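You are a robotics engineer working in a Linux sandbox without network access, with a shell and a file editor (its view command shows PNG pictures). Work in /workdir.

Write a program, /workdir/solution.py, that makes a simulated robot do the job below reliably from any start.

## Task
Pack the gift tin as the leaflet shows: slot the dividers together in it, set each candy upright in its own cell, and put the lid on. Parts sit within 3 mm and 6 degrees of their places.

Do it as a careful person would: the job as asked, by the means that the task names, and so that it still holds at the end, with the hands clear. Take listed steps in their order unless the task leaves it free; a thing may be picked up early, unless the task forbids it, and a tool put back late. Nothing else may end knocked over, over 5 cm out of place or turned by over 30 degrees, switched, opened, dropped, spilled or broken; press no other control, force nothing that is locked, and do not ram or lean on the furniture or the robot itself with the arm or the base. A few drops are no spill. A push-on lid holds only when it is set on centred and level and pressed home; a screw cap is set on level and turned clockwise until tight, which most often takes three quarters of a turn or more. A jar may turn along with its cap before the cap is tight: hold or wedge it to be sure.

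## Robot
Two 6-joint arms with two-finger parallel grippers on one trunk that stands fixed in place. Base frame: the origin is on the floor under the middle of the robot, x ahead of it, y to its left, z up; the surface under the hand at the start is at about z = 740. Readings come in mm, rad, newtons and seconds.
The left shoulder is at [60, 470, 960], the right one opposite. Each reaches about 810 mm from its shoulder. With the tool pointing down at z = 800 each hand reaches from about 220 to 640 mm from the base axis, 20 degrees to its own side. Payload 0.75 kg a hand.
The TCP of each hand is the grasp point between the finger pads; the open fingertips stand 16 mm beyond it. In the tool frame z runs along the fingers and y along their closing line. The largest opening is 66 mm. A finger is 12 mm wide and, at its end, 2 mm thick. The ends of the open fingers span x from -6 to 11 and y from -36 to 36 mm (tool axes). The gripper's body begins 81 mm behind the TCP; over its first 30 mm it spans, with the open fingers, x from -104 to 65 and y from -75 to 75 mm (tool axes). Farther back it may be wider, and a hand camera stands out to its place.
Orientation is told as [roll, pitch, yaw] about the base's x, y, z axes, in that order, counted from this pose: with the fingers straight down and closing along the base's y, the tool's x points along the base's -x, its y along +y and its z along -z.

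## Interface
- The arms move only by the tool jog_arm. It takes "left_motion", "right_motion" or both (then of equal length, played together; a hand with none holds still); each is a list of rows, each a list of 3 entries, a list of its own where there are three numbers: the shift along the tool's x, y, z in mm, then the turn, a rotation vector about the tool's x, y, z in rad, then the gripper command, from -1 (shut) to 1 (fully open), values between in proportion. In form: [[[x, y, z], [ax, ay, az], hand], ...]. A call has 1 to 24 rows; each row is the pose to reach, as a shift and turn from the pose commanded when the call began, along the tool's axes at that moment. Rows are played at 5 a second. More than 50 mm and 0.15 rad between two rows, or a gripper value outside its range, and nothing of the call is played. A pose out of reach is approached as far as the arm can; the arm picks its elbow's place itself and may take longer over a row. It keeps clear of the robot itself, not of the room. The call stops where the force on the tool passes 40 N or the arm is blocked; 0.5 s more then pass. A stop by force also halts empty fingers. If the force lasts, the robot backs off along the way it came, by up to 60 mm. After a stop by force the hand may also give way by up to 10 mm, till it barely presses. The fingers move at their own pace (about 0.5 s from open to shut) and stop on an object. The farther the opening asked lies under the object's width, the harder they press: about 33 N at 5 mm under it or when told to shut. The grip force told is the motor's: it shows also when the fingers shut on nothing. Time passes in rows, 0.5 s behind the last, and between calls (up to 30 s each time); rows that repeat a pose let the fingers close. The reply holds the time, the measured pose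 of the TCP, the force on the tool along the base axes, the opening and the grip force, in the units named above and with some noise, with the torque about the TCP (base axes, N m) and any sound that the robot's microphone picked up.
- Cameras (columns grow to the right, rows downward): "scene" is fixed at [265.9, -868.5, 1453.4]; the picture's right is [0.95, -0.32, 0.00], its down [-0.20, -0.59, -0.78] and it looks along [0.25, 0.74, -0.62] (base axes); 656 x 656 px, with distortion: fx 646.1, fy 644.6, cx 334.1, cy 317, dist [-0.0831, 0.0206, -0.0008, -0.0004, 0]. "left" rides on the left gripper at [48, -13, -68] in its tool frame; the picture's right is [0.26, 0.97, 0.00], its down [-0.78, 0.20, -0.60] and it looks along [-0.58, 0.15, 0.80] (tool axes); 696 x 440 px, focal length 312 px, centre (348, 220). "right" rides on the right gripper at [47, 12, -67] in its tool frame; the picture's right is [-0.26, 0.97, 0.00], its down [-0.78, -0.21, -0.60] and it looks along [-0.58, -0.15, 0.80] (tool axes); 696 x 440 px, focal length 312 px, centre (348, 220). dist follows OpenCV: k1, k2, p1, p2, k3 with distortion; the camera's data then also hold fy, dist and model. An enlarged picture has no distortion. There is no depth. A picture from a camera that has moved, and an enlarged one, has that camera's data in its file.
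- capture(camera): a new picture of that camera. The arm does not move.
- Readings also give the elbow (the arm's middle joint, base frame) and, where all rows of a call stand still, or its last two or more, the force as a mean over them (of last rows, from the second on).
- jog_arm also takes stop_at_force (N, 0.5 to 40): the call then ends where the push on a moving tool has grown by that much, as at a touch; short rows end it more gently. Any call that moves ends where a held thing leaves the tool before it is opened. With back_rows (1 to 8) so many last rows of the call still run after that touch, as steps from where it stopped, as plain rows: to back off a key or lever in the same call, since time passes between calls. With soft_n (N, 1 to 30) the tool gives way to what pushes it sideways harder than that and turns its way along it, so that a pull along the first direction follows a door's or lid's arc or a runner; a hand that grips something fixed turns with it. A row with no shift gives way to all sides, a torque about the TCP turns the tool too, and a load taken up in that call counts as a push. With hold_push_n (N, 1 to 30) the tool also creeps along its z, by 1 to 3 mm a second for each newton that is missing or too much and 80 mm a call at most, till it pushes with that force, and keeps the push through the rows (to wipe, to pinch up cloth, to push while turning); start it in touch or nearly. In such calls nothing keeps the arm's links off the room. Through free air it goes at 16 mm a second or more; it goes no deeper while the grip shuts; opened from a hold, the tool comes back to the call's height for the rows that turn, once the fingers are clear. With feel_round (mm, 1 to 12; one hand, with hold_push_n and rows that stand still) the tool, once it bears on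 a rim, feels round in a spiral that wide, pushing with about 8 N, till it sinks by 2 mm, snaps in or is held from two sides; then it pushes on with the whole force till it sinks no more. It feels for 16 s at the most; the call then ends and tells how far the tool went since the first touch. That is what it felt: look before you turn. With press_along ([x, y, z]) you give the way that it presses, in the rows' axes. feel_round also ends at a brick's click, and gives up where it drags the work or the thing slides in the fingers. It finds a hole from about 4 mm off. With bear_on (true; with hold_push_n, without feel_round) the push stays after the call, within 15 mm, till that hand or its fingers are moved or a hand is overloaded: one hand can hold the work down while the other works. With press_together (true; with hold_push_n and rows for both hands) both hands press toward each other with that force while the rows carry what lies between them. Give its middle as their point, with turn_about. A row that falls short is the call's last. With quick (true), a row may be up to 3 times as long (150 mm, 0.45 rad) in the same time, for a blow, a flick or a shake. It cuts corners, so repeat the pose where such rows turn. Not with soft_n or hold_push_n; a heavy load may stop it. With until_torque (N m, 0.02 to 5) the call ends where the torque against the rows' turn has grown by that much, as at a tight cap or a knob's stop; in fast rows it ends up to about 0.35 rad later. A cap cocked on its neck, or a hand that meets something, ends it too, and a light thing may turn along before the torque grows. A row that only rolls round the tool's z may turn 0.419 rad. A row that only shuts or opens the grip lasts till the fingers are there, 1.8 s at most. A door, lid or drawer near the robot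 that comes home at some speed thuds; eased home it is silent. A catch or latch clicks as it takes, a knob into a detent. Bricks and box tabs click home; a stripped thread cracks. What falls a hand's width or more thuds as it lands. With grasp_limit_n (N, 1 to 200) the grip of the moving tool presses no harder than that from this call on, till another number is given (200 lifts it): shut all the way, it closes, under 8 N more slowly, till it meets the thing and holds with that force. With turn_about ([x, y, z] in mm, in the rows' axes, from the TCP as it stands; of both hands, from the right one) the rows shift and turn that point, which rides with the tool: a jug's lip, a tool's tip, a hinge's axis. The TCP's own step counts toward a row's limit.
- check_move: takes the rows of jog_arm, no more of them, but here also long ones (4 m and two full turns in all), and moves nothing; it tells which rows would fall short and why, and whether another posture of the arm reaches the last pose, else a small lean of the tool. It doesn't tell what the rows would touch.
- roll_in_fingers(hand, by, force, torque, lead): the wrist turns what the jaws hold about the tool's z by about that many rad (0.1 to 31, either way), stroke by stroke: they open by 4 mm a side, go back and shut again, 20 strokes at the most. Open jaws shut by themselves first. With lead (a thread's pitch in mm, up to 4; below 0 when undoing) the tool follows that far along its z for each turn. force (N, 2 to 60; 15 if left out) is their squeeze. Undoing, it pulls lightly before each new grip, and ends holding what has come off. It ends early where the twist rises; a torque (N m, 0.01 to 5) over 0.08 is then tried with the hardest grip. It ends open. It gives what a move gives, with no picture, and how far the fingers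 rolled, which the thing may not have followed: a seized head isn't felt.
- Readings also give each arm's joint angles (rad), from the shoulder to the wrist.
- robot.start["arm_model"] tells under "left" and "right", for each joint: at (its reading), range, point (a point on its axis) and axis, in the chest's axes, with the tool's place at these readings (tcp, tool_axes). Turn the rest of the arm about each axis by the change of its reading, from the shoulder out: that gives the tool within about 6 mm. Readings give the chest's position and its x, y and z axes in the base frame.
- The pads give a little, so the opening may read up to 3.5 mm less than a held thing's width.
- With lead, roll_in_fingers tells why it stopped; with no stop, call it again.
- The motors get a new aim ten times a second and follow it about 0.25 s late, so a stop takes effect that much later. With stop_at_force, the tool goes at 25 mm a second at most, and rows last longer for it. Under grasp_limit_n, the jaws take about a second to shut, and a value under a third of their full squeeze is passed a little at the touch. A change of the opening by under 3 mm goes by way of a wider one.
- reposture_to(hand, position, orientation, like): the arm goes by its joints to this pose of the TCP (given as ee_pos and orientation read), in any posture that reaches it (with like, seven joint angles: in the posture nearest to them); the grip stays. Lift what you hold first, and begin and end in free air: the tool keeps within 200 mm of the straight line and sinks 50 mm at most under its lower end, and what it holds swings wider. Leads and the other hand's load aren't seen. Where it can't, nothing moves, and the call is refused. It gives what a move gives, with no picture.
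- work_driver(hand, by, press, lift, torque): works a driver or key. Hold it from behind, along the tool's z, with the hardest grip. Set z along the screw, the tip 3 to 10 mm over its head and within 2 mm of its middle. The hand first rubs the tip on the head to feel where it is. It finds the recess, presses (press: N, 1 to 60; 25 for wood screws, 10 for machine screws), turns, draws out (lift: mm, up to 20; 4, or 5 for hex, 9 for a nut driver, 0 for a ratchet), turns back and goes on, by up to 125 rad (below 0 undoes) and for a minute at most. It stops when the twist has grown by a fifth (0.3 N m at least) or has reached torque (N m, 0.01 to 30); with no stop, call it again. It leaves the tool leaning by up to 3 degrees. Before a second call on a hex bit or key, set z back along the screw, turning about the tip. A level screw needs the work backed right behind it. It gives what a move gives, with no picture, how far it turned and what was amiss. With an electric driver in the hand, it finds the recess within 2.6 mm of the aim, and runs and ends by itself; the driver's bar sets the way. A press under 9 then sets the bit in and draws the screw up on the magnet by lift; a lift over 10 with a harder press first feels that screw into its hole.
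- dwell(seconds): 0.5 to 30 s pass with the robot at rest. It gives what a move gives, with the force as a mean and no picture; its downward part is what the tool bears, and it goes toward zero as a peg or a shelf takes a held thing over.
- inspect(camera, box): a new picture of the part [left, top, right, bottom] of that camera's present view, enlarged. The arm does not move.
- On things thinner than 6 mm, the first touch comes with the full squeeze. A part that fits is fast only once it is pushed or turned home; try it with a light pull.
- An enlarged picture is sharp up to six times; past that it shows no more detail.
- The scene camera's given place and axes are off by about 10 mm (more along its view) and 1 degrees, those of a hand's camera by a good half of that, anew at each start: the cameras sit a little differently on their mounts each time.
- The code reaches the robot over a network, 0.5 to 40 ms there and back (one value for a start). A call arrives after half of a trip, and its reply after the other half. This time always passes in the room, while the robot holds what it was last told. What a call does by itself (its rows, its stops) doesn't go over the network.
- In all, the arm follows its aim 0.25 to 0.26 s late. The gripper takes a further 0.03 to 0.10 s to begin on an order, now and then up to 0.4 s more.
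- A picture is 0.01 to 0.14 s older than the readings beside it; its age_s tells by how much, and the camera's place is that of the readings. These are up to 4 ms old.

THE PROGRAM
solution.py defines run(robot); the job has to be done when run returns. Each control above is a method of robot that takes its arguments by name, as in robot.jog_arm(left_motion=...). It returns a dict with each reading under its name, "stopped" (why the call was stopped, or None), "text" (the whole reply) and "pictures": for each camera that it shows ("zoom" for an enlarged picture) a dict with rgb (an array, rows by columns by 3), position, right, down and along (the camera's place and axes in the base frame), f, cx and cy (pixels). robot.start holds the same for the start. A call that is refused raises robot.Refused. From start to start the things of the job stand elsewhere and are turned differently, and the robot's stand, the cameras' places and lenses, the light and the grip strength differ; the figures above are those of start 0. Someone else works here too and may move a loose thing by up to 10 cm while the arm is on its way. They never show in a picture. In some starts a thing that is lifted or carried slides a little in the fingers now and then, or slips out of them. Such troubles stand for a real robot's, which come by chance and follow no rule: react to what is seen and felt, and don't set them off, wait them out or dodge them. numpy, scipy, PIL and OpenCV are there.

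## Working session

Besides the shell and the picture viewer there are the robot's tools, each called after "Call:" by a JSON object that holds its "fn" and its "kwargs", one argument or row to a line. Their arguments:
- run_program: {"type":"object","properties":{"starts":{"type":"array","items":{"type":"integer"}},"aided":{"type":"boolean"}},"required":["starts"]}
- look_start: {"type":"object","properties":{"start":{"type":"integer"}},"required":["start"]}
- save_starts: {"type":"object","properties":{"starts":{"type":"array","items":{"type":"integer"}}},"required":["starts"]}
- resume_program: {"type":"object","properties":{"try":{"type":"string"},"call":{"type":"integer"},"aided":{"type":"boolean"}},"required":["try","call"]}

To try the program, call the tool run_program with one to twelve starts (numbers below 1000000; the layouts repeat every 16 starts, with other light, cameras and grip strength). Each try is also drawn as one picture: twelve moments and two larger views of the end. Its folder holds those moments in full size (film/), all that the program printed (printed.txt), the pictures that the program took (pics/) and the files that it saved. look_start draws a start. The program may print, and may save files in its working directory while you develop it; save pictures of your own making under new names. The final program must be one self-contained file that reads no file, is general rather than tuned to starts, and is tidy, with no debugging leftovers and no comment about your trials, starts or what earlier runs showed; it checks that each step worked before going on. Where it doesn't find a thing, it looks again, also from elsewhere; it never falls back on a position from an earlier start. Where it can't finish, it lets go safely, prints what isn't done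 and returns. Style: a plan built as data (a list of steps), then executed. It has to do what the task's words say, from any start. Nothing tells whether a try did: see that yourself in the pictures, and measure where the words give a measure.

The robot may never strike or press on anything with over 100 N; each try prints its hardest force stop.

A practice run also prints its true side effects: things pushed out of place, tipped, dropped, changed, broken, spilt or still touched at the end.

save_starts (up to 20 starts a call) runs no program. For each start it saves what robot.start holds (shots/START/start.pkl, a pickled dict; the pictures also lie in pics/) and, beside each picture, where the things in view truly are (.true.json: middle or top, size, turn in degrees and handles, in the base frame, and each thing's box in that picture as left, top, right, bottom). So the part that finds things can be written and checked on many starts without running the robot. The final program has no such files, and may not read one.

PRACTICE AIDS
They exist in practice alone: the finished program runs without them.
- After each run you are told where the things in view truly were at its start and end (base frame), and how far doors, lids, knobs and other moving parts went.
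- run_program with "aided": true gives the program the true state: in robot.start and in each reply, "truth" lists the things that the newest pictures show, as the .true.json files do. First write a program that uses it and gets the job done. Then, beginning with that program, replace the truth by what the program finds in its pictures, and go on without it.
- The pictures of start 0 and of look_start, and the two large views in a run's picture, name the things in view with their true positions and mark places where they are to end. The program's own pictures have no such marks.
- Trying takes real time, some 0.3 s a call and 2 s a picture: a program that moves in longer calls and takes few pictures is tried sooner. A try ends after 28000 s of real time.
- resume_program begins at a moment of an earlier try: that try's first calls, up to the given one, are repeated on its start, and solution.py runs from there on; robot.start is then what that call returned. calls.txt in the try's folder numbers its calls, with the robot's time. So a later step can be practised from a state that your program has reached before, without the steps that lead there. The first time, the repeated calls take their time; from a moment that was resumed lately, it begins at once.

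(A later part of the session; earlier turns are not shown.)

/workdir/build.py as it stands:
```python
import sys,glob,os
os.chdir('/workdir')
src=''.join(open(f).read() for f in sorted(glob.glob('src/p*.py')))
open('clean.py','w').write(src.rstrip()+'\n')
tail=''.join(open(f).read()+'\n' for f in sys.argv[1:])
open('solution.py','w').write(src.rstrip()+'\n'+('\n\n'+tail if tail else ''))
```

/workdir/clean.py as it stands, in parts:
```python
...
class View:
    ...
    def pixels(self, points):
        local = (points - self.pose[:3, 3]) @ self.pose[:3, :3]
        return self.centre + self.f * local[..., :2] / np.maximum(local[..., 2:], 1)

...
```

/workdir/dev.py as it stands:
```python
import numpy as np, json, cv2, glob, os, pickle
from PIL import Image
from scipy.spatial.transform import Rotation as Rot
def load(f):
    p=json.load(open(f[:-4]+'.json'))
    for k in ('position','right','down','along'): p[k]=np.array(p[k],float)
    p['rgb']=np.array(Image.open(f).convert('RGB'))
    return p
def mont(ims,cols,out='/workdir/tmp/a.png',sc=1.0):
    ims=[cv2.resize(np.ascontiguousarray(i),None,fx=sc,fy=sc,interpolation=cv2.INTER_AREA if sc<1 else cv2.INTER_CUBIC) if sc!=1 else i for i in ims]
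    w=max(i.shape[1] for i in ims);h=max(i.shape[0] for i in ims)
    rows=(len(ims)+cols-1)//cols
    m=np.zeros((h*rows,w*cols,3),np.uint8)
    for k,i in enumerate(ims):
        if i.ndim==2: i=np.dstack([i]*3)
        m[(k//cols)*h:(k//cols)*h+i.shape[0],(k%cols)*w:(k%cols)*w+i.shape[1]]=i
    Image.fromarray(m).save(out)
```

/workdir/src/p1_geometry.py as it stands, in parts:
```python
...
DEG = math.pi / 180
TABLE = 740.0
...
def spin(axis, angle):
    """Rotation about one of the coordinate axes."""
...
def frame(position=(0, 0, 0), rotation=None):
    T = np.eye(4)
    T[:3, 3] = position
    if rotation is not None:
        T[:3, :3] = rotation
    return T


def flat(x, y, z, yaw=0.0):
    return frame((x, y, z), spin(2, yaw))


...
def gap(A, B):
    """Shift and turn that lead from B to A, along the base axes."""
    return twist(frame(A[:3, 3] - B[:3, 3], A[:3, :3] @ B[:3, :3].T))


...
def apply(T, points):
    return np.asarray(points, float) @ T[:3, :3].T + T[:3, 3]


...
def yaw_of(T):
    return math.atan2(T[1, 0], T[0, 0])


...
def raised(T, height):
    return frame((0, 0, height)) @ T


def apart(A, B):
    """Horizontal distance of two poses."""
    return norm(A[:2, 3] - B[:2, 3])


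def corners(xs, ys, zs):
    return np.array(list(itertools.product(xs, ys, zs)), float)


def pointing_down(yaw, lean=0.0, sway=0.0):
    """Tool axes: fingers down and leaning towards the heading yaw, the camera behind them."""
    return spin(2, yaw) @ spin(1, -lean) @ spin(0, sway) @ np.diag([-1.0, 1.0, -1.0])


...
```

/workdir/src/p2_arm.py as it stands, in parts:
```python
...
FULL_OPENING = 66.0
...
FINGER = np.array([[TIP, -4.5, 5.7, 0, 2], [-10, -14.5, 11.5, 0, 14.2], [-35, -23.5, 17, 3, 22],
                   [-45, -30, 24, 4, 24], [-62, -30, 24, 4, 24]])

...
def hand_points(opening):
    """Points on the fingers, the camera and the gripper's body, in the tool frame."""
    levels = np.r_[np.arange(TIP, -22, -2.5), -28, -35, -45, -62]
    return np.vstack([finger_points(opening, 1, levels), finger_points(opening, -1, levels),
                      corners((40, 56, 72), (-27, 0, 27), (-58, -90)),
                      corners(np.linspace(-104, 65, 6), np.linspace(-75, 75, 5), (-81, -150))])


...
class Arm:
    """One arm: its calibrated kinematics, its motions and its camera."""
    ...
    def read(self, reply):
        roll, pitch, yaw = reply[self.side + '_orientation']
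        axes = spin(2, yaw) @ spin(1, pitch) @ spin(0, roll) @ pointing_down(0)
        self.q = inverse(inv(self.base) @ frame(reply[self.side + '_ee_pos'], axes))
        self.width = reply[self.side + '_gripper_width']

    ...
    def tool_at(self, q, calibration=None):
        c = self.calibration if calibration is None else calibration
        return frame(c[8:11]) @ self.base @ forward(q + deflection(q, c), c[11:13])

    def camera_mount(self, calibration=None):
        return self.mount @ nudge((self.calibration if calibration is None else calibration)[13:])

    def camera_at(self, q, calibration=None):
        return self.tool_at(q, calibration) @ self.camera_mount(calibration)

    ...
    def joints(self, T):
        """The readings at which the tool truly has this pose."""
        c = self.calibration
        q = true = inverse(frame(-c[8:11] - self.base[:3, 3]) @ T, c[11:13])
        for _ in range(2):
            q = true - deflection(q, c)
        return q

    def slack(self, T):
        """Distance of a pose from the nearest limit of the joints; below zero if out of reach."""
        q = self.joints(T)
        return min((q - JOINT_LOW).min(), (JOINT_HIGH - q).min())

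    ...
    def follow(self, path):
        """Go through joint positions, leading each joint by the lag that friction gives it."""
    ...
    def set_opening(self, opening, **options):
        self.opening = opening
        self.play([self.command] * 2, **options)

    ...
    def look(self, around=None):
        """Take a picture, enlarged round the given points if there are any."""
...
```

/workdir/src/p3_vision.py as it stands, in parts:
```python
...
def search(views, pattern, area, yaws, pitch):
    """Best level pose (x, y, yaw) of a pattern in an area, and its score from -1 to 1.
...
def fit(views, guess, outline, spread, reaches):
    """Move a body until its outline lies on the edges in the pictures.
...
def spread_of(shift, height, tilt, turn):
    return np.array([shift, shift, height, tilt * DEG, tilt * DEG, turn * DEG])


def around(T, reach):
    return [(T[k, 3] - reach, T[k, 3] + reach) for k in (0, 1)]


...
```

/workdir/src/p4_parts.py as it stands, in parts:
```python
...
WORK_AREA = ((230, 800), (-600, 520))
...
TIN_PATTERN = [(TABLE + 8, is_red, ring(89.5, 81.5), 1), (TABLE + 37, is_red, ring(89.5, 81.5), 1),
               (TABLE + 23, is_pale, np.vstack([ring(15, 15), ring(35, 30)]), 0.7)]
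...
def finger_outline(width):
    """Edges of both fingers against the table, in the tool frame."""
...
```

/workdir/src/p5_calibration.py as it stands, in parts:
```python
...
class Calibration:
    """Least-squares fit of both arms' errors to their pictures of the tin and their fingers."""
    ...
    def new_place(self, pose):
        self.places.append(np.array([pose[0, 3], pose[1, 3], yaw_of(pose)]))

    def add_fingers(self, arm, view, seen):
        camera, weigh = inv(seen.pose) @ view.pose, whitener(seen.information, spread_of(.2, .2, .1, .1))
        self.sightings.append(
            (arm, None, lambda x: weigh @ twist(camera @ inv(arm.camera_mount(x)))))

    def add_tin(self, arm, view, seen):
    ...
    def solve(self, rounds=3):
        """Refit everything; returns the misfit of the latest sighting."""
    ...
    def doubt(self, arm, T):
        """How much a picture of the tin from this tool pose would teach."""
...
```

View /workdir/tmp/a.png

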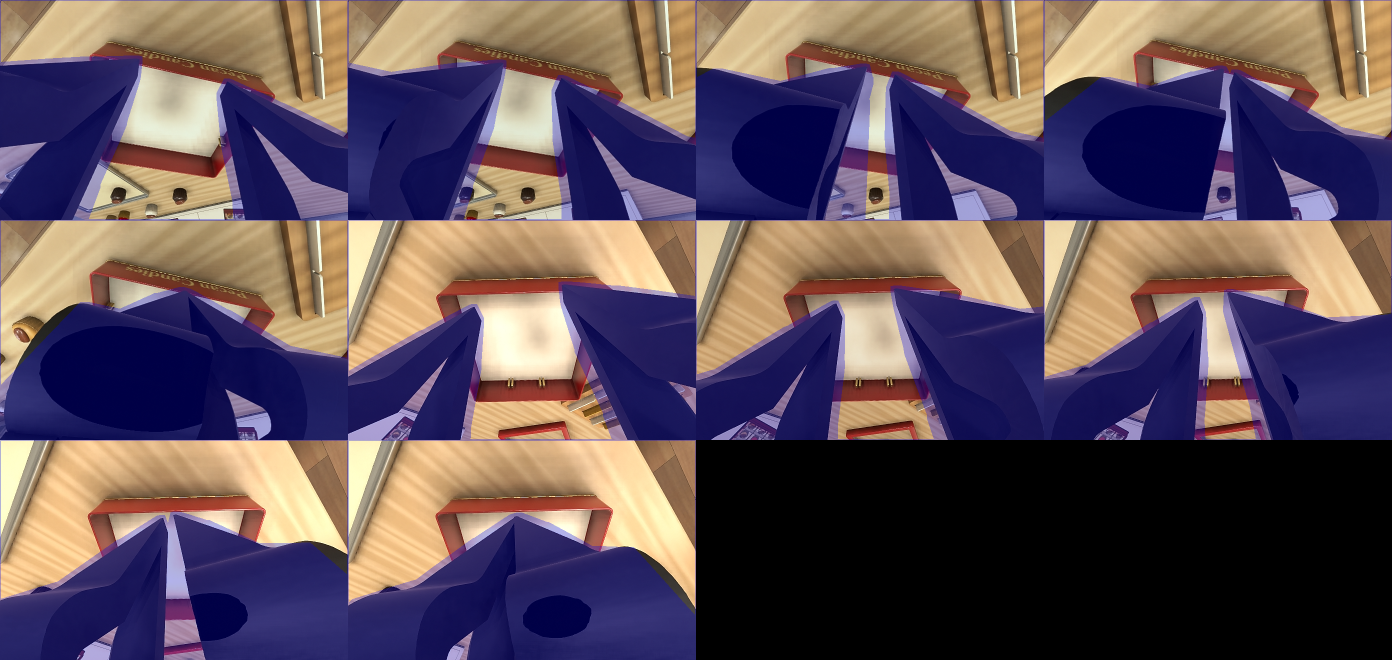

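```bash
cd /workdir; sed -i 's/\[-45, -30, 24, 4, 24\], \[-62, -30, 24, 4, 24\]/[-45, -30, 25, 4, 29], [-62, -30, 25, 4, 29]/' src/p2_arm.py
cat > src/p7_job.py <<'E'
# ----------------------------------------------------------------------------------- the job

class Packer:
    def __init__(self, robot):
        self.robot = robot
        self.left, self.right = self.arms = [Arm(robot, side) for side in ('left', 'right')]
        self.calibration = Calibration(self.arms)

    def other(self, arm):
        return self.right if arm is self.left else self.left

    def stance(self, arm, bearing, radius, z, turn=0.0, lean=0.0):
        """Tool pose at a radius from the shoulder; bearings count towards the other arm."""
        yaw = bearing * DEG * (1 if arm is self.right else -1)
        position = arm.base[:3, 3] + spin(2, yaw) @ (radius, 0, z - arm.base[2, 3])
        return frame(position, pointing_down(yaw + turn * DEG, lean * DEG))

    def park(self, arm):
        home = self.stance(arm, -8, 280, TABLE + 230)
        if apart(arm.tool, home) > 40:
            self.travel(arm, home)

    def travel(self, arm, goal):
        start, end, hand = arm.q, arm.joints(goal), hand_points(arm.opening)
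        count = math.ceil(max(norm(gap(goal, arm.tool)[:3]) / 30, abs(end - start).max() / 0.11))
        path = []
        for k in range(1, count + 1):
            T = arm.tool_at(start + (end - start) * k / count)
            path.append(arm.joints(raised(T, max(0, TABLE + 55 - apply(T, hand)[:, 2].min()))))
        arm.follow(path)

    def measure_fingers(self, arm):
        for opening in (28.0, FULL_OPENING):
            arm.set_opening(opening)
            view = arm.look()
            view.clear[2:-2, 2:-2] = 1
            seen = fit([view], arm.tool, finger_outline(arm.width), spread_of(5, 5, 1, 1),
                       (9, 6, 4, 2, 1, 0.6))
            if seen.share > 0.5:
                self.calibration.add_fingers(arm, view, seen)
                self.calibration.solve()

    def scan(self, arm):
        self.park(self.other(arm))
        shots = []
        for radius, bearings, height in ((250, (-10, 20, 50), 290), (400, (62, 42, 22, 2), 250),
                                         (520, (-5, 15, 35, 50), 190)):
            for bearing in bearings:
                self.travel(arm, self.stance(arm, bearing, radius, TABLE + height))
                view = arm.look()
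                shots.append((arm, arm.q, view))
        return shots

    def sight_tin(self, arm, reach):
        view = arm.look()
        tin = self.calibration.tin
        (x, y, yaw), score = search([view], TIN_PATTERN, around(tin, reach),
                                    yaw_of(tin) + np.arange(-12, 13, 3) * DEG, 3)
        seen = fit([view], flat(x, y, TABLE, yaw), tin_outline, spread_of(15, 15, 4, 4),
                   (20, 14, 9, 6, 4, 2, 1.5))
        if seen.share > 0.6 and seen.matched > 80:
            self.calibration.add_tin(arm, view, seen)
            self.calibration.solve()

    def calibrate(self, arm, count):
        self.park(self.other(arm))
        for _ in range(count):
            tin, poses = self.calibration.tin[:3, 3], []
            for turn, lean, sway, distance in itertools.product(
                    range(-150, 151, 50), (-25, 0, 20), (-22, 0, 22), (230, 330)):
                axes = pointing_down(arm.bearing(tin) + turn * DEG, lean * DEG, sway * DEG)
                sight = apply(arm.camera_mount(), np.array([0, -0.16, 1]) * distance)
                T = frame(tin + (0, 0, 20) - axes @ sight, axes)
                hand = apply(T, hand_points(arm.opening))
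                if arm.slack(T) > 0.05 and hand[:, 2].min() > TABLE + 90 and hand[:, 0].max() < 690:
                    poses.append(T)
            self.travel(arm, max(poses, key=lambda T: self.calibration.doubt(arm, T)))
            self.sight_tin(arm, 60)

    def survey(self):
        for arm in self.arms:
            self.measure_fingers(arm)
        shots = self.scan(self.left) + self.scan(self.right)
        found = [search([view], TIN_PATTERN, WORK_AREA, np.arange(0, 180, 6) * DEG, 6)
                 for _, _, view in shots]
        (x, y, yaw), score = max(found, key=lambda entry: entry[1])
        self.calibration.new_place(flat(x, y, TABLE, yaw))
        for arm in (self.right, self.left):
            self.calibrate(arm, 8)
        for arm, q, view in shots:
            view.pose = arm.camera_at(q)
        self.shots = shots


def run(robot):
    Packer(robot).survey()
E
cat > dbg.py <<'E'
# ---- development harness: records all replies so that a try can be replayed offline
import pickle as _pickle, time as _time, traceback as _tb
np.set_printoptions(precision=2,suppress=True,linewidth=170)
class _Rec:
    def __init__(s,robot):
        s.r=robot; s.start=robot.start; s.Refused=robot.Refused; s.log=[('start',{},s.strip(robot.start))]; s.truth=robot.start.get('truth'); s.n=0
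    def strip(s,r):
        r=dict(r)
        if 'pictures' in r: r['pictures']={k:{a:b for a,b in p.items() if a!='rgb'} for k,p in r['pictures'].items()}
        return r
    def __getattr__(s,name):
        def call(**k):
            r=getattr(s.r,name)(**k); s.n+=1; s.log.append((name,k,s.strip(r)))
            if r.get('truth'): s.truth=r['truth']
            return r
        return call
_run=run
def run(robot):
    global REC
    REC=_Rec(robot); t=_time.process_time()
    try: _run(REC)
    except Exception: _tb.print_exc(); print(_tb.format_exc())
    finally:
        if not getattr(robot,'replay',False): _pickle.dump(REC.log,open('log.pkl','wb'))
        print('calls',REC.n,'pics',sum(n in('capture','inspect') for n,_,_ in REC.log),'cpu',round(_time.process_time()-t))
E
cat > replay.py <<'E'
import pickle,glob,numpy as np
from PIL import Image
class Done(BaseException): pass
class Fake:
    replay=True
    class Refused(Exception): pass
    def __init__(s,d,stop=10**9):
        s.d=d; s.log=pickle.load(open(d+'/log.pkl','rb')); s.i=0; s.stop=stop
        s.files=sorted(f for f in glob.glob(d+'/pics/*.png') if not f.split('/')[-1].startswith('000_'))
        s.files.sort(key=lambda f:int(f.split('/')[-1].split('_')[0]))
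        s.idx={}; k=0
        for i,(n,a,r) in enumerate(s.log):
            if i and r.get('pictures'): s.idx[i]=k; k+=1
        s.start=s.get(0)
    def get(s,i):
        r=dict(s.log[i][2])
        if r.get('pictures'):
            r['pictures']={c:dict(p,rgb=np.array(Image.open(s.files[s.idx[i]] if i else f'{s.d}/pics/000_{c}.png').convert('RGB'))) for c,p in r['pictures'].items()}
        return r
    def __getattr__(s,name):
        def call(**k):
            # skips or repeats moves so that the pictures stay in step
            if s.i+1>=min(len(s.log),s.stop): raise Done()
            if name in('capture','inspect'):
                s.i+=1
                while s.log[s.i][0] not in('capture','inspect'):
                    s.i+=1
                    if s.i>=len(s.log): raise Done()
                return s.get(s.i)
            if s.log[s.i+1][0] in('capture','inspect'):
                j=s.i
                while s.log[j][0] in('capture','inspect'): j-=1
                return s.log[j][2]
            s.i+=1
            return s.get(s.i)
        return call
E
python build.py dbg.py
```

```text
(no output)
```

Call:
{"fn": "run_program", "kwargs": {
  "starts": [0,1,3,7,10,14],
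  "aided": true
}}

```text
start 0: the program ran to its end; ended at 76 s after 88 calls; force stops 0; side effects: none; picture: runs/010_start0/film.png
truly, at the start (base frame, mm): gift tin middle [433.0, -62.0, 761.0], turned -175.0 degrees; short divider middle [373.0, 235.0, 756.0], turned 26.0 degrees; long divider middle [391.0, 199.0, 756.0], turned 26.0 degrees; short divider middle [409.0, 163.0, 756.0], turned 26.0 degrees; long divider middle [427.0, 127.0, 756.0], turned 26.0 degrees; pecan praline middle [280.0, -129.0, 755.0], turned 19.0 degrees; divinity candy middle [620.0, -111.0, 755.0], turned 171.0 degrees; pecan chocolate middle [330.0, -190.0, 755.0], turned 9.0 degrees; pecan praline middle [623.0, -277.0, 755.0], turned 93.0 degrees; foil truffle middle [613.0, -176.0, 755.0], turned 64.0 degrees; pecan praline middle [405.0, -375.0, 759.0], turned -55.0 degrees; pecan chocolate middle [668.0, -411.0, 755.0], turned 76.0 degrees; divinity candy middle [313.0, -318.0, 755.0], turned -92.0 degrees; pecan praline middle [696.0, -480.0, 755.0], turned 6.0 degrees; window lid middle [630.0, 202.0, 759.0], turned -90.0 degrees; candy tray middle [475.0, -370.0, 744.0], turned -90.0 degrees
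truly, at the end (base frame, mm): gift tin middle [433.0, -62.0, 761.0], turned -175.0 degrees; short divider middle [373.0, 235.0, 756.0], turned 26.0 degrees; long divider middle [391.0, 199.0, 756.0], turned 26.0 degrees; short divider middle [409.0, 163.0, 756.0], turned 26.0 degrees; long divider middle [427.0, 127.0, 756.0], turned 26.0 degrees; pecan praline middle [280.0, -129.0, 755.0], turned 19.0 degrees; divinity candy middle [620.0, -111.0, 755.0], turned 171.0 degrees; pecan chocolate middle [330.0, -190.0, 755.0], turned 9.0 degrees; pecan praline middle [623.0, -277.0, 755.0], turned 93.0 degrees; foil truffle middle [613.0, -176.0, 755.0], turned 64.0 degrees; pecan praline middle [405.0, -375.0, 759.0], turned -55.0 degrees; pecan chocolate middle [668.0, -411.0, 755.0], turned 76.0 degrees; divinity candy middle [313.0, -318.0, 755.0], turned -92.0 degrees; pecan praline middle [696.0, -480.0, 755.0], turned 6.0 degrees; window lid middle [630.0, 202.0, 759.0], turned -90.0 degrees; candy tray middle [475.0, -370.0, 744.0], turned -90.0 degrees
calls 88 pics 42 cpu 4

start 1: the program ran to its end; ended at 116 s after 88 calls; force stops 0; side effects: none; picture: runs/010_start1/film.png
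truly, at the start (base frame, mm): gift tin middle [548.0, -97.0, 761.0], turned 2.0 degrees; short divider middle [389.0, 190.0, 756.0], turned 1.0 degrees; long divider middle [389.0, 150.0, 756.0], turned 1.0 degrees; short divider middle [390.0, 110.0, 756.0], turned 1.0 degrees; long divider middle [390.0, 70.0, 756.0], turned 1.0 degrees; pecan praline middle [410.0, -527.0, 755.0], turned -57.0 degrees; divinity candy middle [651.0, -259.0, 755.0], turned -4.0 degrees; pecan chocolate middle [305.0, -311.0, 755.0], turned 38.0 degrees; pecan praline middle [300.0, -238.0, 755.0], turned 129.0 degrees; foil truffle middle [587.0, -224.0, 755.0], turned 85.0 degrees; pecan praline middle [344.0, -40.0, 755.0], turned 148.0 degrees; pecan chocolate middle [517.0, -324.0, 759.0], turned -121.0 degrees; divinity candy middle [435.0, -317.0, 759.0], turned 166.0 degrees; pecan praline middle [529.0, -447.0, 759.0], turned -48.0 degrees; window lid middle [664.0, 194.0, 759.0], turned 143.0 degrees; divider block middle [390.0, 130.0, 747.0], turned -89.0 degrees
truly, at the end (base frame, mm): gift tin middle [548.0, -97.0, 761.0], turned 2.0 degrees; short divider middle [389.0, 190.0, 756.0], turned 1.0 degrees; long divider middle [389.0, 150.0, 756.0], turned 1.0 degrees; short divider middle [390.0, 110.0, 756.0], turned 1.0 degrees; long divider middle [390.0, 70.0, 756.0], turned 1.0 degrees; pecan praline middle [410.0, -527.0, 755.0], turned -57.0 degrees; divinity candy middle [651.0, -259.0, 755.0], turned -4.0 degrees; pecan chocolate middle [305.0, -311.0, 755.0], turned 38.0 degrees; pecan praline middle [300.0, -238.0, 755.0], turned 129.0 degrees; foil truffle middle [587.0, -224.0, 755.0], turned 85.0 degrees; pecan praline middle [344.0, -40.0,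 755.0], turned 148.0 degrees; pecan chocolate middle [517.0, -324.0, 759.0], turned -121.0 degrees; divinity candy middle [435.0, -317.0, 759.0], turned 166.0 degrees; pecan praline middle [529.0, -447.0, 759.0], turned -48.0 degrees; window lid middle [664.0, 194.0, 759.0], turned 143.0 degrees; divider block middle [390.0, 130.0, 747.0], turned -89.0 degrees
calls 88 pics 42 cpu 4

start 3: the program ran to its end; ended at 122 s after 89 calls; force stops 0; side effects: none; picture: runs/010_start3/film.png
truly, at the start (base frame, mm): gift tin middle [532.0, 3.0, 761.0], turned 137.0 degrees; short divider middle [390.0, 320.0, 756.0], turned -14.0 degrees; long divider middle [380.0, 281.0, 756.0], turned -14.0 degrees; short divider middle [371.0, 242.0, 756.0], turned -14.0 degrees; long divider middle [361.0, 204.0, 756.0], turned -14.0 degrees; pecan praline middle [352.0, 70.0, 755.0], turned -96.0 degrees; divinity candy middle [646.0, -228.0, 755.0], turned 29.0 degrees; pecan chocolate middle [374.0, -225.0, 759.0], turned -55.0 degrees; pecan praline middle [296.0, -206.0, 755.0], turned 108.0 degrees; foil truffle middle [454.0, -322.0, 759.0], turned 141.0 degrees; pecan praline middle [566.0, -244.0, 759.0], turned 84.0 degrees; pecan chocolate middle [296.0, 21.0, 755.0], turned -3.0 degrees; divinity candy middle [327.0, -93.0, 755.0], turned 164.0 degrees; pecan praline middle [665.0, -342.0, 755.0], turned -45.0 degrees; window lid middle [675.0, 286.0, 759.0], turned 121.0 degrees; candy tray middle [469.0, -304.0, 744.0], turned -91.0 degrees
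truly, at the end (base frame, mm): gift tin middle [532.0, 3.0, 761.0], turned 137.0 degrees; short divider middle [390.0, 320.0, 756.0], turned -14.0 degrees; long divider middle [380.0, 281.0, 756.0], turned -14.0 degrees; short divider middle [371.0, 242.0, 756.0], turned -14.0 degrees; long divider middle [361.0, 204.0, 756.0], turned -14.0 degrees; pecan praline middle [352.0, 70.0, 755.0], turned -96.0 degrees; divinity candy middle [646.0, -228.0, 755.0], turned 29.0 degrees; pecan chocolate middle [374.0, -225.0, 759.0], turned -55.0 degrees; pecan praline middle [296.0, -206.0, 755.0], turned 108.0 degrees; foil truffle middle [454.0, -322.0, 759.0], turned 141.0 degrees; pecan praline middle [566.0, -244.0, 759.0], turned 84.0 degrees; pecan chocolate middle [296.0, 21.0, 755.0], turned -3.0 degrees; divinity candy middle [327.0, -93.0, 755.0], turned 164.0 degrees; pecan praline middle [665.0, -342.0, 755.0], turned -45.0 degrees; window lid middle [675.0, 286.0, 759.0], turned 121.0 degrees; divider block middle [376.0, 262.0, 747.0], turned -104.0 degrees
calls 89 pics 42 cpu 4

start 7: the program ran to its end; ended at 73 s after 87 calls; force stops 0; side effects: none; picture: runs/010_start7/film.png
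truly, at the start (base frame, mm): gift tin middle [561.0, 142.0, 761.0], turned -180.0 degrees; short divider middle [424.0, 405.0, 756.0], turned -20.0 degrees; long divider middle [410.0, 367.0, 756.0], turned -20.0 degrees; short divider middle [397.0, 329.0, 756.0], turned -20.0 degrees; long divider middle [383.0, 292.0, 756.0], turned -20.0 degrees; pecan praline middle [434.0, -324.0, 755.0], turned -172.0 degrees; divinity candy middle [654.0, -320.0, 755.0], turned 134.0 degrees; pecan chocolate middle [386.0, 111.0, 755.0], turned -65.0 degrees; pecan praline middle [535.0, -158.0, 759.0], turned -110.0 degrees; foil truffle middle [316.0, 69.0, 755.0], turned -164.0 degrees; pecan praline middle [314.0, -74.0, 755.0], turned 98.0 degrees; pecan chocolate middle [598.0, 1.0, 755.0], turned 25.0 degrees; divinity candy middle [572.0, -89.0, 759.0], turned 3.0 degrees; pecan praline middle [685.0, -229.0, 755.0], turned -56.0 degrees; window lid middle [734.0, 407.0, 759.0], turned -4.0 degrees; candy tray middle [473.0, -169.0, 744.0], turned -90.0 degrees
truly, at the end (base frame, mm): gift tin middle [561.0, 142.0, 761.0], turned -180.0 degrees; short divider middle [424.0, 405.0, 756.0], turned -20.0 degrees; long divider middle [410.0, 367.0, 756.0], turned -20.0 degrees; short divider middle [397.0, 329.0, 756.0], turned -20.0 degrees; long divider middle [383.0, 292.0, 756.0], turned -20.0 degrees; pecan praline middle [434.0, -324.0, 755.0], turned -172.0 degrees; divinity candy middle [654.0, -320.0, 755.0], turned 134.0 degrees; pecan chocolate middle [386.0, 111.0, 755.0], turned -65.0 degrees; pecan praline middle [535.0, -158.0, 759.0], turned -110.0 degrees; foil truffle middle [316.0, 69.0, 755.0], turned -164.0 degrees; pecan praline middle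 [314.0, -74.0, 755.0], turned 98.0 degrees; pecan chocolate middle [598.0, 1.0, 755.0], turned 25.0 degrees; divinity candy middle [572.0, -89.0, 759.0], turned 3.0 degrees; pecan praline middle [685.0, -229.0, 755.0], turned -56.0 degrees; window lid middle [734.0, 407.0, 759.0], turned -4.0 degrees; leaflet middle [785.0, 45.0, 873.0], turned -91.0 degrees
calls 87 pics 42 cpu 3

start 10: the program ran to its end; ended at 122 s after 90 calls; force stops 0; side effects: none; picture: runs/010_start10/film.png
truly, at the start (base frame, mm): gift tin middle [594.0, 73.0, 761.0], turned -168.0 degrees; short divider middle [420.0, 399.0, 756.0], turned -5.0 degrees; long divider middle [417.0, 359.0, 756.0], turned -5.0 degrees; short divider middle [413.0, 319.0, 756.0], turned -5.0 degrees; long divider middle [410.0, 279.0, 756.0], turned -5.0 degrees; pecan praline middle [341.0, -247.0, 755.0], turned -172.0 degrees; divinity candy middle [538.0, -368.0, 755.0], turned -53.0 degrees; pecan chocolate middle [437.0, 43.0, 755.0], turned 165.0 degrees; pecan praline middle [651.0, -352.0, 755.0], turned -138.0 degrees; foil truffle middle [635.0, -93.0, 755.0], turned 101.0 degrees; pecan praline middle [284.0, -276.0, 755.0], turned -152.0 degrees; pecan chocolate middle [432.0, -277.0, 759.0], turned -96.0 degrees; divinity candy middle [466.0, -143.0, 759.0], turned -126.0 degrees; pecan praline middle [400.0, 135.0, 755.0], turned -40.0 degrees; window lid middle [734.0, 319.0, 759.0], turned -114.0 degrees; divider block middle [415.0, 339.0, 747.0], turned -95.0 degrees
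truly, at the end (base frame, mm): gift tin middle [594.0, 73.0, 761.0], turned -168.0 degrees; short divider middle [420.0, 399.0, 756.0], turned -5.0 degrees; long divider middle [417.0, 359.0, 756.0], turned -5.0 degrees; short divider middle [413.0, 319.0, 756.0], turned -5.0 degrees; long divider middle [410.0, 279.0, 756.0], turned -5.0 degrees; pecan praline middle [341.0, -247.0, 755.0], turned -172.0 degrees; divinity candy middle [538.0, -368.0, 755.0], turned -53.0 degrees; pecan chocolate middle [437.0, 43.0, 755.0], turned 165.0 degrees; pecan praline middle [651.0, -352.0, 755.0], turned -138.0 degrees; foil truffle middle [635.0, -93.0, 755.0], turned 101.0 degrees; pecan praline middle [284.0, -276.0, 755.0], turned -152.0 degrees; pecan chocolate middle [432.0, -277.0, 759.0], turned -96.0 degrees; divinity candy middle [466.0, -143.0, 759.0], turned -126.0 degrees; pecan praline middle [400.0, 135.0, 755.0], turned -40.0 degrees; window lid middle [734.0, 319.0, 759.0], turned -114.0 degrees; divider block middle [415.0, 339.0, 747.0], turned -95.0 degrees
calls 90 pics 42 cpu 4

start 14: the program ran to its end; ended at 115 s after 88 calls; force stops 0; side effects: none; picture: runs/010_start14/film.png
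truly, at the start (base frame, mm): gift tin middle [615.0, 142.0, 761.0], turned -89.0 degrees; short divider middle [356.0, 304.0, 756.0], turned 18.0 degrees; long divider middle [368.0, 266.0, 756.0], turned 18.0 degrees; short divider middle [381.0, 228.0, 756.0], turned 18.0 degrees; long divider middle [394.0, 190.0, 756.0], turned 18.0 degrees; pecan praline middle [328.0, -205.0, 755.0], turned -4.0 degrees; divinity candy middle [412.0, 53.0, 755.0], turned 82.0 degrees; pecan chocolate middle [679.0, -317.0, 755.0], turned -37.0 degrees; pecan praline middle [496.0, -301.0, 759.0], turned 13.0 degrees; foil truffle middle [383.0, -30.0, 755.0], turned -30.0 degrees; pecan praline middle [546.0, -374.0, 755.0], turned 117.0 degrees; pecan chocolate middle [615.0, -9.0, 755.0], turned 72.0 degrees; divinity candy middle [489.0, -174.0, 759.0], turned -1.0 degrees; pecan praline middle [286.0, -70.0, 755.0], turned 84.0 degrees; window lid middle [601.0, 393.0, 759.0], turned 88.0 degrees; divider block middle [375.0, 247.0, 747.0], turned -72.0 degrees
truly, at the end (base frame, mm): gift tin middle [615.0, 142.0, 761.0], turned -89.0 degrees; short divider middle [356.0, 304.0, 756.0], turned 18.0 degrees; long divider middle [368.0, 266.0, 756.0], turned 18.0 degrees; short divider middle [381.0, 228.0, 756.0], turned 18.0 degrees; long divider middle [394.0, 190.0, 756.0], turned 18.0 degrees; pecan praline middle [328.0, -205.0, 755.0], turned -4.0 degrees; divinity candy middle [412.0, 53.0, 755.0], turned 82.0 degrees; pecan chocolate middle [679.0, -317.0, 755.0], turned -37.0 degrees; pecan praline middle [496.0, -301.0, 759.0], turned 13.0 degrees; foil truffle middle [383.0, -30.0, 755.0], turned -30.0 degrees; pecan praline middle [546.0, -374.0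, 755.0], turned 117.0 degrees; pecan chocolate middle [615.0, -9.0, 755.0], turned 72.0 degrees; divinity candy middle [489.0, -174.0, 759.0], turned -1.0 degrees; pecan praline middle [286.0, -70.0, 755.0], turned 84.0 degrees; window lid middle [601.0, 393.0, 759.0], turned 88.0 degrees; divider block middle [375.0, 247.0, 747.0], turned -72.0 degrees
calls 88 pics 42 cpu 4
```

```bash
cd /workdir; cat > tools.py <<'E'
import sys; sys.path.insert(0,'/workdir')
import clean as C
from clean import *
from dev import mont, pickle, glob, json
from replay import Fake, Done
np.set_printoptions(precision=2,suppress=True,linewidth=170)
def truths(log,upto=None):
    T={}
    for n,k,r in log[:upto]:
        for t in r.get('truth') or []: T[(t['name'],tuple(t['centre']))]=t
    return list(T.values())
def named(T,n): return [t for t in T if n in t['name']]
def draw(v,pts=(),col=(0,255,0),im=None):
    if im is None:
        im=v.rgb.copy(); im[v.clear==0]=im[v.clear==0]*.8+(0,0,40); im=np.clip(im,0,255).astype(np.uint8)
    if len(pts):
        for u in v.pixels(np.asarray(pts,float)):
            if abs(u).max()<3000: cv2.circle(im,tuple(np.round(u*8).astype(int).tolist()),6,col,-1,cv2.LINE_AA,3)
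    return im
E
cat > tmp/k2.py <<'E'
import sys; sys.path.insert(0,'/workdir')
from tools import *
for d in sys.argv[1:]:
    r=Fake(d); P=Packer(r); T=truths(r.log); out=[]
    f0=C.fit
    def f(*a): 
        s=f0(*a); out.append(f'{s.matched}/{s.share:.2f}'); return s
    C.fit=f; s0=Calibration.solve
    def sol(self,*a): m=s0(self,*a); out.append(f'[{m:.1f}]'); return m
    Calibration.solve=sol
    P.survey(); C.fit=f0; Calibration.solve=s0
    print(d,' '.join(out)); t=named(T,'gift')[0]; print(' tin',P.calibration.places[-1]*[1,1,57.3],t['centre'],t['yaw'])
    for a in P.arms: print('  ',a.side,a.calibration*np.r_[[57.3]*8,[1]*8,[57.3]*3])
    pickle.dump((T,[(a.side,q,v) for a,q,v in P.shots],[(a.calibration,a.mount) for a in P.arms]),open(d+'/shots.pkl','wb'))
print([ (t['centre'],t['size'],t['yaw']) for t in named(T,'leaflet')])
E
python tmp/k2.py runs/010_*; python - <<'E'
import pickle,numpy as np
for s in (0,1):
    L=pickle.load(open(f'/workdir/runs/010_start{s}/log.pkl','rb')); t=0;o=[]
    for n,k,r in L[1:]:
        if n=='jog_arm': o.append(f"{len(list(k.values())[0])}:{r['clock']-t:.1f}"); t=r['clock']
    print(' '.join(o))
E
```

```text
Traceback (most recent call last):
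  File "/workdir/tmp/k2.py", line 4, in <module>
    r=Fake(d); P=Packer(r); T=truths(r.log); out=[]
  File "/workdir/replay.py", line 8, in __init__
    s.d=d; s.log=pickle.load(open(d+'/log.pkl','rb')); s.i=0; s.stop=stop
                             ~~~~^^^^^^^^^^^^^^^^^^^
FileNotFoundError: [Errno 2] No such file or directory: 'runs/010_start0/log.pkl'
Traceback (most recent call last):
  File "<stdin>", line 3, in <module>
FileNotFoundError: [Errno 2] No such file or directory: '/workdir/runs/010_start0/log.pkl'
```

```bash
cd /workdir; ls runs/010_start0 runs/006_start2; cat runs/010_start0/printed.txt; head -20 runs/010_start0/calls.txt; ls runs/010_start0/pics | head -12; ls -la *.pkl
```

```text
runs/006_start2:
calls.txt
film
film.png
log.pkl
pics
printed.txt
solution.py

runs/010_start0:
calls.txt
film
film.png
pics
printed.txt
solution.py
calls 88 pics 42 cpu 4
1 1.2 s jog_arm
2 1.2 s capture
3 2.3 s jog_arm
4 2.3 s capture
5 3.5 s jog_arm
6 3.5 s capture
7 4.7 s jog_arm
8 4.7 s capture
9 6.6 s jog_arm
10 10.2 s jog_arm
11 10.2 s capture
12 11.7 s jog_arm
13 11.7 s capture
14 13.2 s jog_arm
15 13.3 s capture
16 15.0 s jog_arm
17 15.0 s capture
18 16.8 s jog_arm
19 16.8 s capture
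20 18.3 s jog_arm
000_left.json
000_left.png
000_right.json
000_right.png
000_scene.json
000_scene.png
002_left.json
002_left.png
004_left.json
004_left.png
006_right.json
006_right.pngls: cannot access '*.pkl': No such file or directory
```

```bash
cd /workdir; sed -i "s/if not getattr(robot,'replay',False):/if type(robot).__name__!='Fake':/" dbg.py; grep jog runs/010_start1/calls.txt | awk '{printf "%s ",$2}'; echo; grep jog runs/010_start0/calls.txt | awk '{printf "%s ",$2}'
python - <<'E'
s=open('/workdir/replay.py').read()
a=s.index("        s.files=sorted"); b=s.index("        s.start=s.get(0)")
s=s[:a]+s[b:]
s=s.replace("s.files[s.idx[i]] if i else f'{s.d}/pics/000_{c}.png'","f'{s.d}/pics/{i:03d}_{c}.png'")
open('/workdir/replay.py','w').write(s)
E
cat > tmp/collect.py <<'E'
def run(robot):
    import pickle
    P=Packer(robot); P.survey(); T={}
    for n,k,r in robot.log:
        for t in r.get('truth') or []: T[(t['name'],tuple(t['centre']))]=t
    out=[]; rng=np.random.default_rng(1)
    for arm in (P.left,P.right):
        P.park(P.other(arm))
        for t in T.values():
            c=np.array(t['centre']); n=t['name']; mine=(c[1]>20 or 'divider' in n)==(arm is P.left)
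            if not mine or n in('gift tin','leaflet','divider block','candy tray') or c[1]>450 or c[0]>760 or c[0]<230: continue
            for h in (125,75):
                opts=[]
                for lean in (0,10,20,30,40):
                    for turn in rng.permutation(np.arange(-80,81,10)):
                        yaw=np.radians(t['yaw']) if 'divider' in n else arm.bearing(c)+turn*DEG
                        R=pointing_down(yaw,lean*DEG); G=frame(np.r_[c[:2],TABLE+30+(20 if 'lid' in n else 0)]-R[:,2]*(h-20),R)
                        if arm.slack(G)>0 and apply(G,hand_points(66))[:,2].min()>TABLE+48: opts.append(G)
                if not opts: continue
                P.travel(arm,opts[0]); v=arm.look(); out.append((t,arm.side,v.pose,robot.n,arm.tool))
                if t['size'][0]==35 and h==75:
                    v=arm.look(c+corners((-30,30),(-30,30),(-15,15))); out.append((t,arm.side,v.pose,robot.n,arm.tool))
    pickle.dump(out,open('close.pkl','wb'))
E
python build.py tmp/collect.py dbg.py
```

```text
1.2 2.4 3.6 5.0 7.4 11.3 12.9 14.7 16.5 18.1 19.7 21.3 22.9 24.6 26.4 28.0 31.6 32.8 34.4 35.9 37.7 39.3 40.9 42.6 44.2 46.1 48.1 49.7 55.8 61.4 63.3 67.7 70.6 72.7 75.6 81.2 85.9 88.6 92.8 95.7 99.2 103.8 107.3 109.0 112.9 116.2 
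1.2 2.3 3.5 4.7 6.6 10.2 11.7 13.2 15.0 16.8 18.3 19.8 21.4 23.3 25.3 26.8 30.4 31.5 33.0 34.6 36.3 37.9 39.4 40.9 42.7 44.6 46.6 48.1 52.5 53.4 54.3 55.2 56.1 57.0 58.0 58.9 64.3 66.1 70.2 71.0 71.9 72.8 73.7 74.6 75.4 76.3 
```

Call:
{"fn": "run_program", "kwargs": {
  "starts": [0,1,3,7,10,14],
  "aided": true
}}

```text
start 0: the program ran to its end; ended at 205 s after 160 calls; force stops 0; side effects: none; picture: runs/011_start0/film.png
truly, at the start (base frame, mm): gift tin middle [433.0, -62.0, 761.0], turned -175.0 degrees; short divider middle [373.0, 235.0, 756.0], turned 26.0 degrees; long divider middle [391.0, 199.0, 756.0], turned 26.0 degrees; short divider middle [409.0, 163.0, 756.0], turned 26.0 degrees; long divider middle [427.0, 127.0, 756.0], turned 26.0 degrees; pecan praline middle [280.0, -129.0, 755.0], turned 19.0 degrees; divinity candy middle [620.0, -111.0, 755.0], turned 171.0 degrees; pecan chocolate middle [330.0, -190.0, 755.0], turned 9.0 degrees; pecan praline middle [623.0, -277.0, 755.0], turned 93.0 degrees; foil truffle middle [613.0, -176.0, 755.0], turned 64.0 degrees; pecan praline middle [405.0, -375.0, 759.0], turned -55.0 degrees; pecan chocolate middle [668.0, -411.0, 755.0], turned 76.0 degrees; divinity candy middle [313.0, -318.0, 755.0], turned -92.0 degrees; pecan praline middle [696.0, -480.0, 755.0], turned 6.0 degrees; window lid middle [630.0, 202.0, 759.0], turned -90.0 degrees; candy tray middle [475.0, -370.0, 744.0], turned -90.0 degrees
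truly, at the end (base frame, mm): gift tin middle [433.0, -62.0, 761.0], turned -175.0 degrees; short divider middle [373.0, 235.0, 756.0], turned 26.0 degrees; long divider middle [391.0, 199.0, 756.0], turned 26.0 degrees; short divider middle [409.0, 163.0, 756.0], turned 26.0 degrees; long divider middle [427.0, 127.0, 756.0], turned 26.0 degrees; divinity candy middle [620.0, -111.0, 755.0], turned 171.0 degrees; pecan chocolate middle [330.0, -190.0, 755.0], turned 9.0 degrees; pecan praline middle [623.0, -277.0, 755.0], turned 93.0 degrees; pecan praline middle [405.0, -375.0, 759.0], turned -55.0 degrees; pecan chocolate middle [668.0, -411.0, 755.0], turned 76.0 degrees; divinity candy middle [313.0, -318.0, 755.0], turned -92.0 degrees; pecan praline middle [696.0, -480.0, 755.0], turned 6.0 degrees; window lid middle [630.0, 202.0, 759.0], turned -90.0 degrees; sign post middle [433.0, 552.0, 788.0], turned -90.0 degrees; ball cap middle [345.0, 585.0, 751.0], turned 90.0 degrees; blue flavor card middle [431.0, 488.0, 766.0], turned -90.0 degrees
calls 160 pics 79 cpu 5

start 1: the program ran to its end; ended at 182 s after 154 calls; force stops 0; side effects: none; picture: runs/011_start1/film.png
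truly, at the start (base frame, mm): gift tin middle [548.0, -97.0, 761.0], turned 2.0 degrees; short divider middle [389.0, 190.0, 756.0], turned 1.0 degrees; long divider middle [389.0, 150.0, 756.0], turned 1.0 degrees; short divider middle [390.0, 110.0, 756.0], turned 1.0 degrees; long divider middle [390.0, 70.0, 756.0], turned 1.0 degrees; pecan praline middle [410.0, -527.0, 755.0], turned -57.0 degrees; divinity candy middle [651.0, -259.0, 755.0], turned -4.0 degrees; pecan chocolate middle [305.0, -311.0, 755.0], turned 38.0 degrees; pecan praline middle [300.0, -238.0, 755.0], turned 129.0 degrees; foil truffle middle [587.0, -224.0, 755.0], turned 85.0 degrees; pecan praline middle [344.0, -40.0, 755.0], turned 148.0 degrees; pecan chocolate middle [517.0, -324.0, 759.0], turned -121.0 degrees; divinity candy middle [435.0, -317.0, 759.0], turned 166.0 degrees; pecan praline middle [529.0, -447.0, 759.0], turned -48.0 degrees; window lid middle [664.0, 194.0, 759.0], turned 143.0 degrees; divider block middle [390.0, 130.0, 747.0], turned -89.0 degrees
truly, at the end (base frame, mm): gift tin middle [548.0, -97.0, 761.0], turned 2.0 degrees; short divider middle [389.0, 190.0, 756.0], turned 1.0 degrees; long divider middle [389.0, 150.0, 756.0], turned 1.0 degrees; short divider middle [390.0, 110.0, 756.0], turned 1.0 degrees; long divider middle [390.0, 70.0, 756.0], turned 1.0 degrees; pecan praline middle [410.0, -527.0, 755.0], turned -57.0 degrees; pecan chocolate middle [305.0, -311.0, 755.0], turned 38.0 degrees; pecan praline middle [300.0, -238.0, 755.0], turned 129.0 degrees; foil truffle middle [587.0, -224.0, 755.0], turned 85.0 degrees; pecan praline middle [344.0, -40.0, 755.0], turned 148.0 degrees; pecan chocolate middle [517.0, -324.0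, 759.0], turned -121.0 degrees; divinity candy middle [435.0, -317.0, 759.0], turned 166.0 degrees; pecan praline middle [529.0, -447.0, 759.0], turned -48.0 degrees; window lid middle [664.0, 194.0, 759.0], turned 143.0 degrees; candy tray middle [475.0, -370.0, 744.0], turned -90.0 degrees; sign post middle [433.0, 552.0, 788.0], turned -90.0 degrees
calls 154 pics 79 cpu 4

start 3: the program ran to its end; ended at 188 s after 156 calls; force stops 0; side effects: none; picture: runs/011_start3/film.png
truly, at the start (base frame, mm): gift tin middle [532.0, 3.0, 761.0], turned 137.0 degrees; short divider middle [390.0, 320.0, 756.0], turned -14.0 degrees; long divider middle [380.0, 281.0, 756.0], turned -14.0 degrees; short divider middle [371.0, 242.0, 756.0], turned -14.0 degrees; long divider middle [361.0, 204.0, 756.0], turned -14.0 degrees; pecan praline middle [352.0, 70.0, 755.0], turned -96.0 degrees; divinity candy middle [646.0, -228.0, 755.0], turned 29.0 degrees; pecan chocolate middle [374.0, -225.0, 759.0], turned -55.0 degrees; pecan praline middle [296.0, -206.0, 755.0], turned 108.0 degrees; foil truffle middle [454.0, -322.0, 759.0], turned 141.0 degrees; pecan praline middle [566.0, -244.0, 759.0], turned 84.0 degrees; pecan chocolate middle [296.0, 21.0, 755.0], turned -3.0 degrees; divinity candy middle [327.0, -93.0, 755.0], turned 164.0 degrees; pecan praline middle [665.0, -342.0, 755.0], turned -45.0 degrees; window lid middle [675.0, 286.0, 759.0], turned 121.0 degrees; candy tray middle [469.0, -304.0, 744.0], turned -91.0 degrees
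truly, at the end (base frame, mm): gift tin middle [532.0, 3.0, 761.0], turned 137.0 degrees; short divider middle [390.0, 320.0, 756.0], turned -14.0 degrees; long divider middle [361.0, 204.0, 756.0], turned -14.0 degrees; pecan praline middle [352.0, 70.0, 755.0], turned -96.0 degrees; divinity candy middle [646.0, -228.0, 755.0], turned 29.0 degrees; pecan chocolate middle [374.0, -225.0, 759.0], turned -55.0 degrees; pecan praline middle [296.0, -206.0, 755.0], turned 108.0 degrees; foil truffle middle [454.0, -322.0, 759.0], turned 141.0 degrees; pecan praline middle [566.0, -244.0, 759.0], turned 84.0 degrees; pecan chocolate middle [296.0, 21.0, 755.0], turned -3.0 degrees; divinity candy middle [327.0, -93.0, 755.0], turned 164.0 degrees; pecan praline middle [665.0, -342.0, 755.0], turned -45.0 degrees; window lid middle [675.0, 286.0, 759.0], turned 121.0 degrees; candy tray middle [469.0, -304.0, 744.0], turned -91.0 degrees; leaflet middle [810.0, -118.0, 873.0], turned -92.0 degrees; divider block middle [376.0, 262.0, 747.0], turned -104.0 degrees
calls 156 pics 79 cpu 4

start 7: the program ran to its end; ended at 140 s after 154 calls; force stops 0; side effects: none; picture: runs/011_start7/film.png
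truly, at the start (base frame, mm): gift tin middle [561.0, 142.0, 761.0], turned -180.0 degrees; short divider middle [424.0, 405.0, 756.0], turned -20.0 degrees; long divider middle [410.0, 367.0, 756.0], turned -20.0 degrees; short divider middle [397.0, 329.0, 756.0], turned -20.0 degrees; long divider middle [383.0, 292.0, 756.0], turned -20.0 degrees; pecan praline middle [434.0, -324.0, 755.0], turned -172.0 degrees; divinity candy middle [654.0, -320.0, 755.0], turned 134.0 degrees; pecan chocolate middle [386.0, 111.0, 755.0], turned -65.0 degrees; pecan praline middle [535.0, -158.0, 759.0], turned -110.0 degrees; foil truffle middle [316.0, 69.0, 755.0], turned -164.0 degrees; pecan praline middle [314.0, -74.0, 755.0], turned 98.0 degrees; pecan chocolate middle [598.0, 1.0, 755.0], turned 25.0 degrees; divinity candy middle [572.0, -89.0, 759.0], turned 3.0 degrees; pecan praline middle [685.0, -229.0, 755.0], turned -56.0 degrees; window lid middle [734.0, 407.0, 759.0], turned -4.0 degrees; candy tray middle [473.0, -169.0, 744.0], turned -90.0 degrees
truly, at the end (base frame, mm): gift tin middle [561.0, 142.0, 761.0], turned -180.0 degrees; short divider middle [424.0, 405.0, 756.0], turned -20.0 degrees; long divider middle [410.0, 367.0, 756.0], turned -20.0 degrees; short divider middle [397.0, 329.0, 756.0], turned -20.0 degrees; long divider middle [383.0, 292.0, 756.0], turned -20.0 degrees; pecan praline middle [434.0, -324.0, 755.0], turned -172.0 degrees; divinity candy middle [654.0, -320.0, 755.0], turned 134.0 degrees; pecan chocolate middle [386.0, 111.0, 755.0], turned -65.0 degrees; pecan praline middle [535.0, -158.0, 759.0], turned -110.0 degrees; foil truffle middle [316.0, 69.0, 755.0], turned -164.0 degrees; pecan praline middle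 [314.0, -74.0, 755.0], turned 98.0 degrees; pecan chocolate middle [520.0, -13.0, 755.0], turned 23.0 degrees; divinity candy middle [572.0, -89.0, 759.0], turned 3.0 degrees; pecan praline middle [685.0, -229.0, 755.0], turned -56.0 degrees; window lid middle [734.0, 407.0, 759.0], turned -4.0 degrees; candy tray middle [473.0, -169.0, 744.0], turned -90.0 degrees
calls 154 pics 79 cpu 4

start 10: the program ran to its end; ended at 189 s after 157 calls; force stops 0; side effects: none; picture: runs/011_start10/film.png
truly, at the start (base frame, mm): gift tin middle [594.0, 73.0, 761.0], turned -168.0 degrees; short divider middle [420.0, 399.0, 756.0], turned -5.0 degrees; long divider middle [417.0, 359.0, 756.0], turned -5.0 degrees; short divider middle [413.0, 319.0, 756.0], turned -5.0 degrees; long divider middle [410.0, 279.0, 756.0], turned -5.0 degrees; pecan praline middle [341.0, -247.0, 755.0], turned -172.0 degrees; divinity candy middle [538.0, -368.0, 755.0], turned -53.0 degrees; pecan chocolate middle [437.0, 43.0, 755.0], turned 165.0 degrees; pecan praline middle [651.0, -352.0, 755.0], turned -138.0 degrees; foil truffle middle [635.0, -93.0, 755.0], turned 101.0 degrees; pecan praline middle [284.0, -276.0, 755.0], turned -152.0 degrees; pecan chocolate middle [432.0, -277.0, 759.0], turned -96.0 degrees; divinity candy middle [466.0, -143.0, 759.0], turned -126.0 degrees; pecan praline middle [400.0, 135.0, 755.0], turned -40.0 degrees; window lid middle [734.0, 319.0, 759.0], turned -114.0 degrees; divider block middle [415.0, 339.0, 747.0], turned -95.0 degrees
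truly, at the end (base frame, mm): gift tin middle [594.0, 73.0, 761.0], turned -168.0 degrees; short divider middle [420.0, 399.0, 756.0], turned -5.0 degrees; long divider middle [417.0, 359.0, 756.0], turned -5.0 degrees; pecan praline middle [341.0, -247.0, 755.0], turned -172.0 degrees; divinity candy middle [538.0, -368.0, 755.0], turned -53.0 degrees; pecan chocolate middle [437.0, 43.0, 755.0], turned 165.0 degrees; pecan praline middle [651.0, -352.0, 755.0], turned -138.0 degrees; foil truffle middle [635.0, -93.0, 755.0], turned 101.0 degrees; pecan praline middle [284.0, -276.0, 755.0], turned -152.0 degrees; pecan chocolate middle [432.0, -277.0, 759.0], turned -96.0 degrees; divinity candy middle [466.0, -143.0, 759.0], turned -126.0 degrees; pecan praline middle [400.0, 135.0, 755.0], turned -40.0 degrees; window lid middle [734.0, 319.0, 759.0], turned -114.0 degrees; candy tray middle [475.0, -220.0, 744.0], turned -90.0 degrees; blue flavor card middle [431.0, 638.0, 766.0], turned -90.0 degrees; red flavor card middle [479.0, 638.0, 766.0], turned -90.0 degrees
calls 157 pics 79 cpu 4

start 14: the program ran to its end; ended at 175 s after 155 calls; force stops 0; side effects: none; picture: runs/011_start14/film.png
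truly, at the start (base frame, mm): gift tin middle [615.0, 142.0, 761.0], turned -89.0 degrees; short divider middle [356.0, 304.0, 756.0], turned 18.0 degrees; long divider middle [368.0, 266.0, 756.0], turned 18.0 degrees; short divider middle [381.0, 228.0, 756.0], turned 18.0 degrees; long divider middle [394.0, 190.0, 756.0], turned 18.0 degrees; pecan praline middle [328.0, -205.0, 755.0], turned -4.0 degrees; divinity candy middle [412.0, 53.0, 755.0], turned 82.0 degrees; pecan chocolate middle [679.0, -317.0, 755.0], turned -37.0 degrees; pecan praline middle [496.0, -301.0, 759.0], turned 13.0 degrees; foil truffle middle [383.0, -30.0, 755.0], turned -30.0 degrees; pecan praline middle [546.0, -374.0, 755.0], turned 117.0 degrees; pecan chocolate middle [615.0, -9.0, 755.0], turned 72.0 degrees; divinity candy middle [489.0, -174.0, 759.0], turned -1.0 degrees; pecan praline middle [286.0, -70.0, 755.0], turned 84.0 degrees; window lid middle [601.0, 393.0, 759.0], turned 88.0 degrees; divider block middle [375.0, 247.0, 747.0], turned -72.0 degrees
truly, at the end (base frame, mm): gift tin middle [615.0, 142.0, 761.0], turned -89.0 degrees; short divider middle [356.0, 304.0, 756.0], turned 18.0 degrees; long divider middle [368.0, 266.0, 756.0], turned 18.0 degrees; short divider middle [381.0, 228.0, 756.0], turned 18.0 degrees; long divider middle [394.0, 190.0, 756.0], turned 18.0 degrees; pecan praline middle [328.0, -205.0, 755.0], turned -4.0 degrees; divinity candy middle [412.0, 53.0, 755.0], turned 82.0 degrees; pecan chocolate middle [679.0, -317.0, 755.0], turned -37.0 degrees; pecan praline middle [496.0, -301.0, 759.0], turned 13.0 degrees; foil truffle middle [383.0, -30.0, 755.0], turned -30.0 degrees; pecan praline middle [546.0, -374.0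, 755.0], turned 117.0 degrees; pecan chocolate middle [615.0, -9.0, 755.0], turned 72.0 degrees; divinity candy middle [489.0, -174.0, 759.0], turned -1.0 degrees; pecan praline middle [286.0, -70.0, 755.0], turned 84.0 degrees; window lid middle [601.0, 393.0, 759.0], turned 88.0 degrees; blue flavor card middle [431.0, 638.0, 766.0], turned -90.0 degrees
calls 155 pics 79 cpu 4
```

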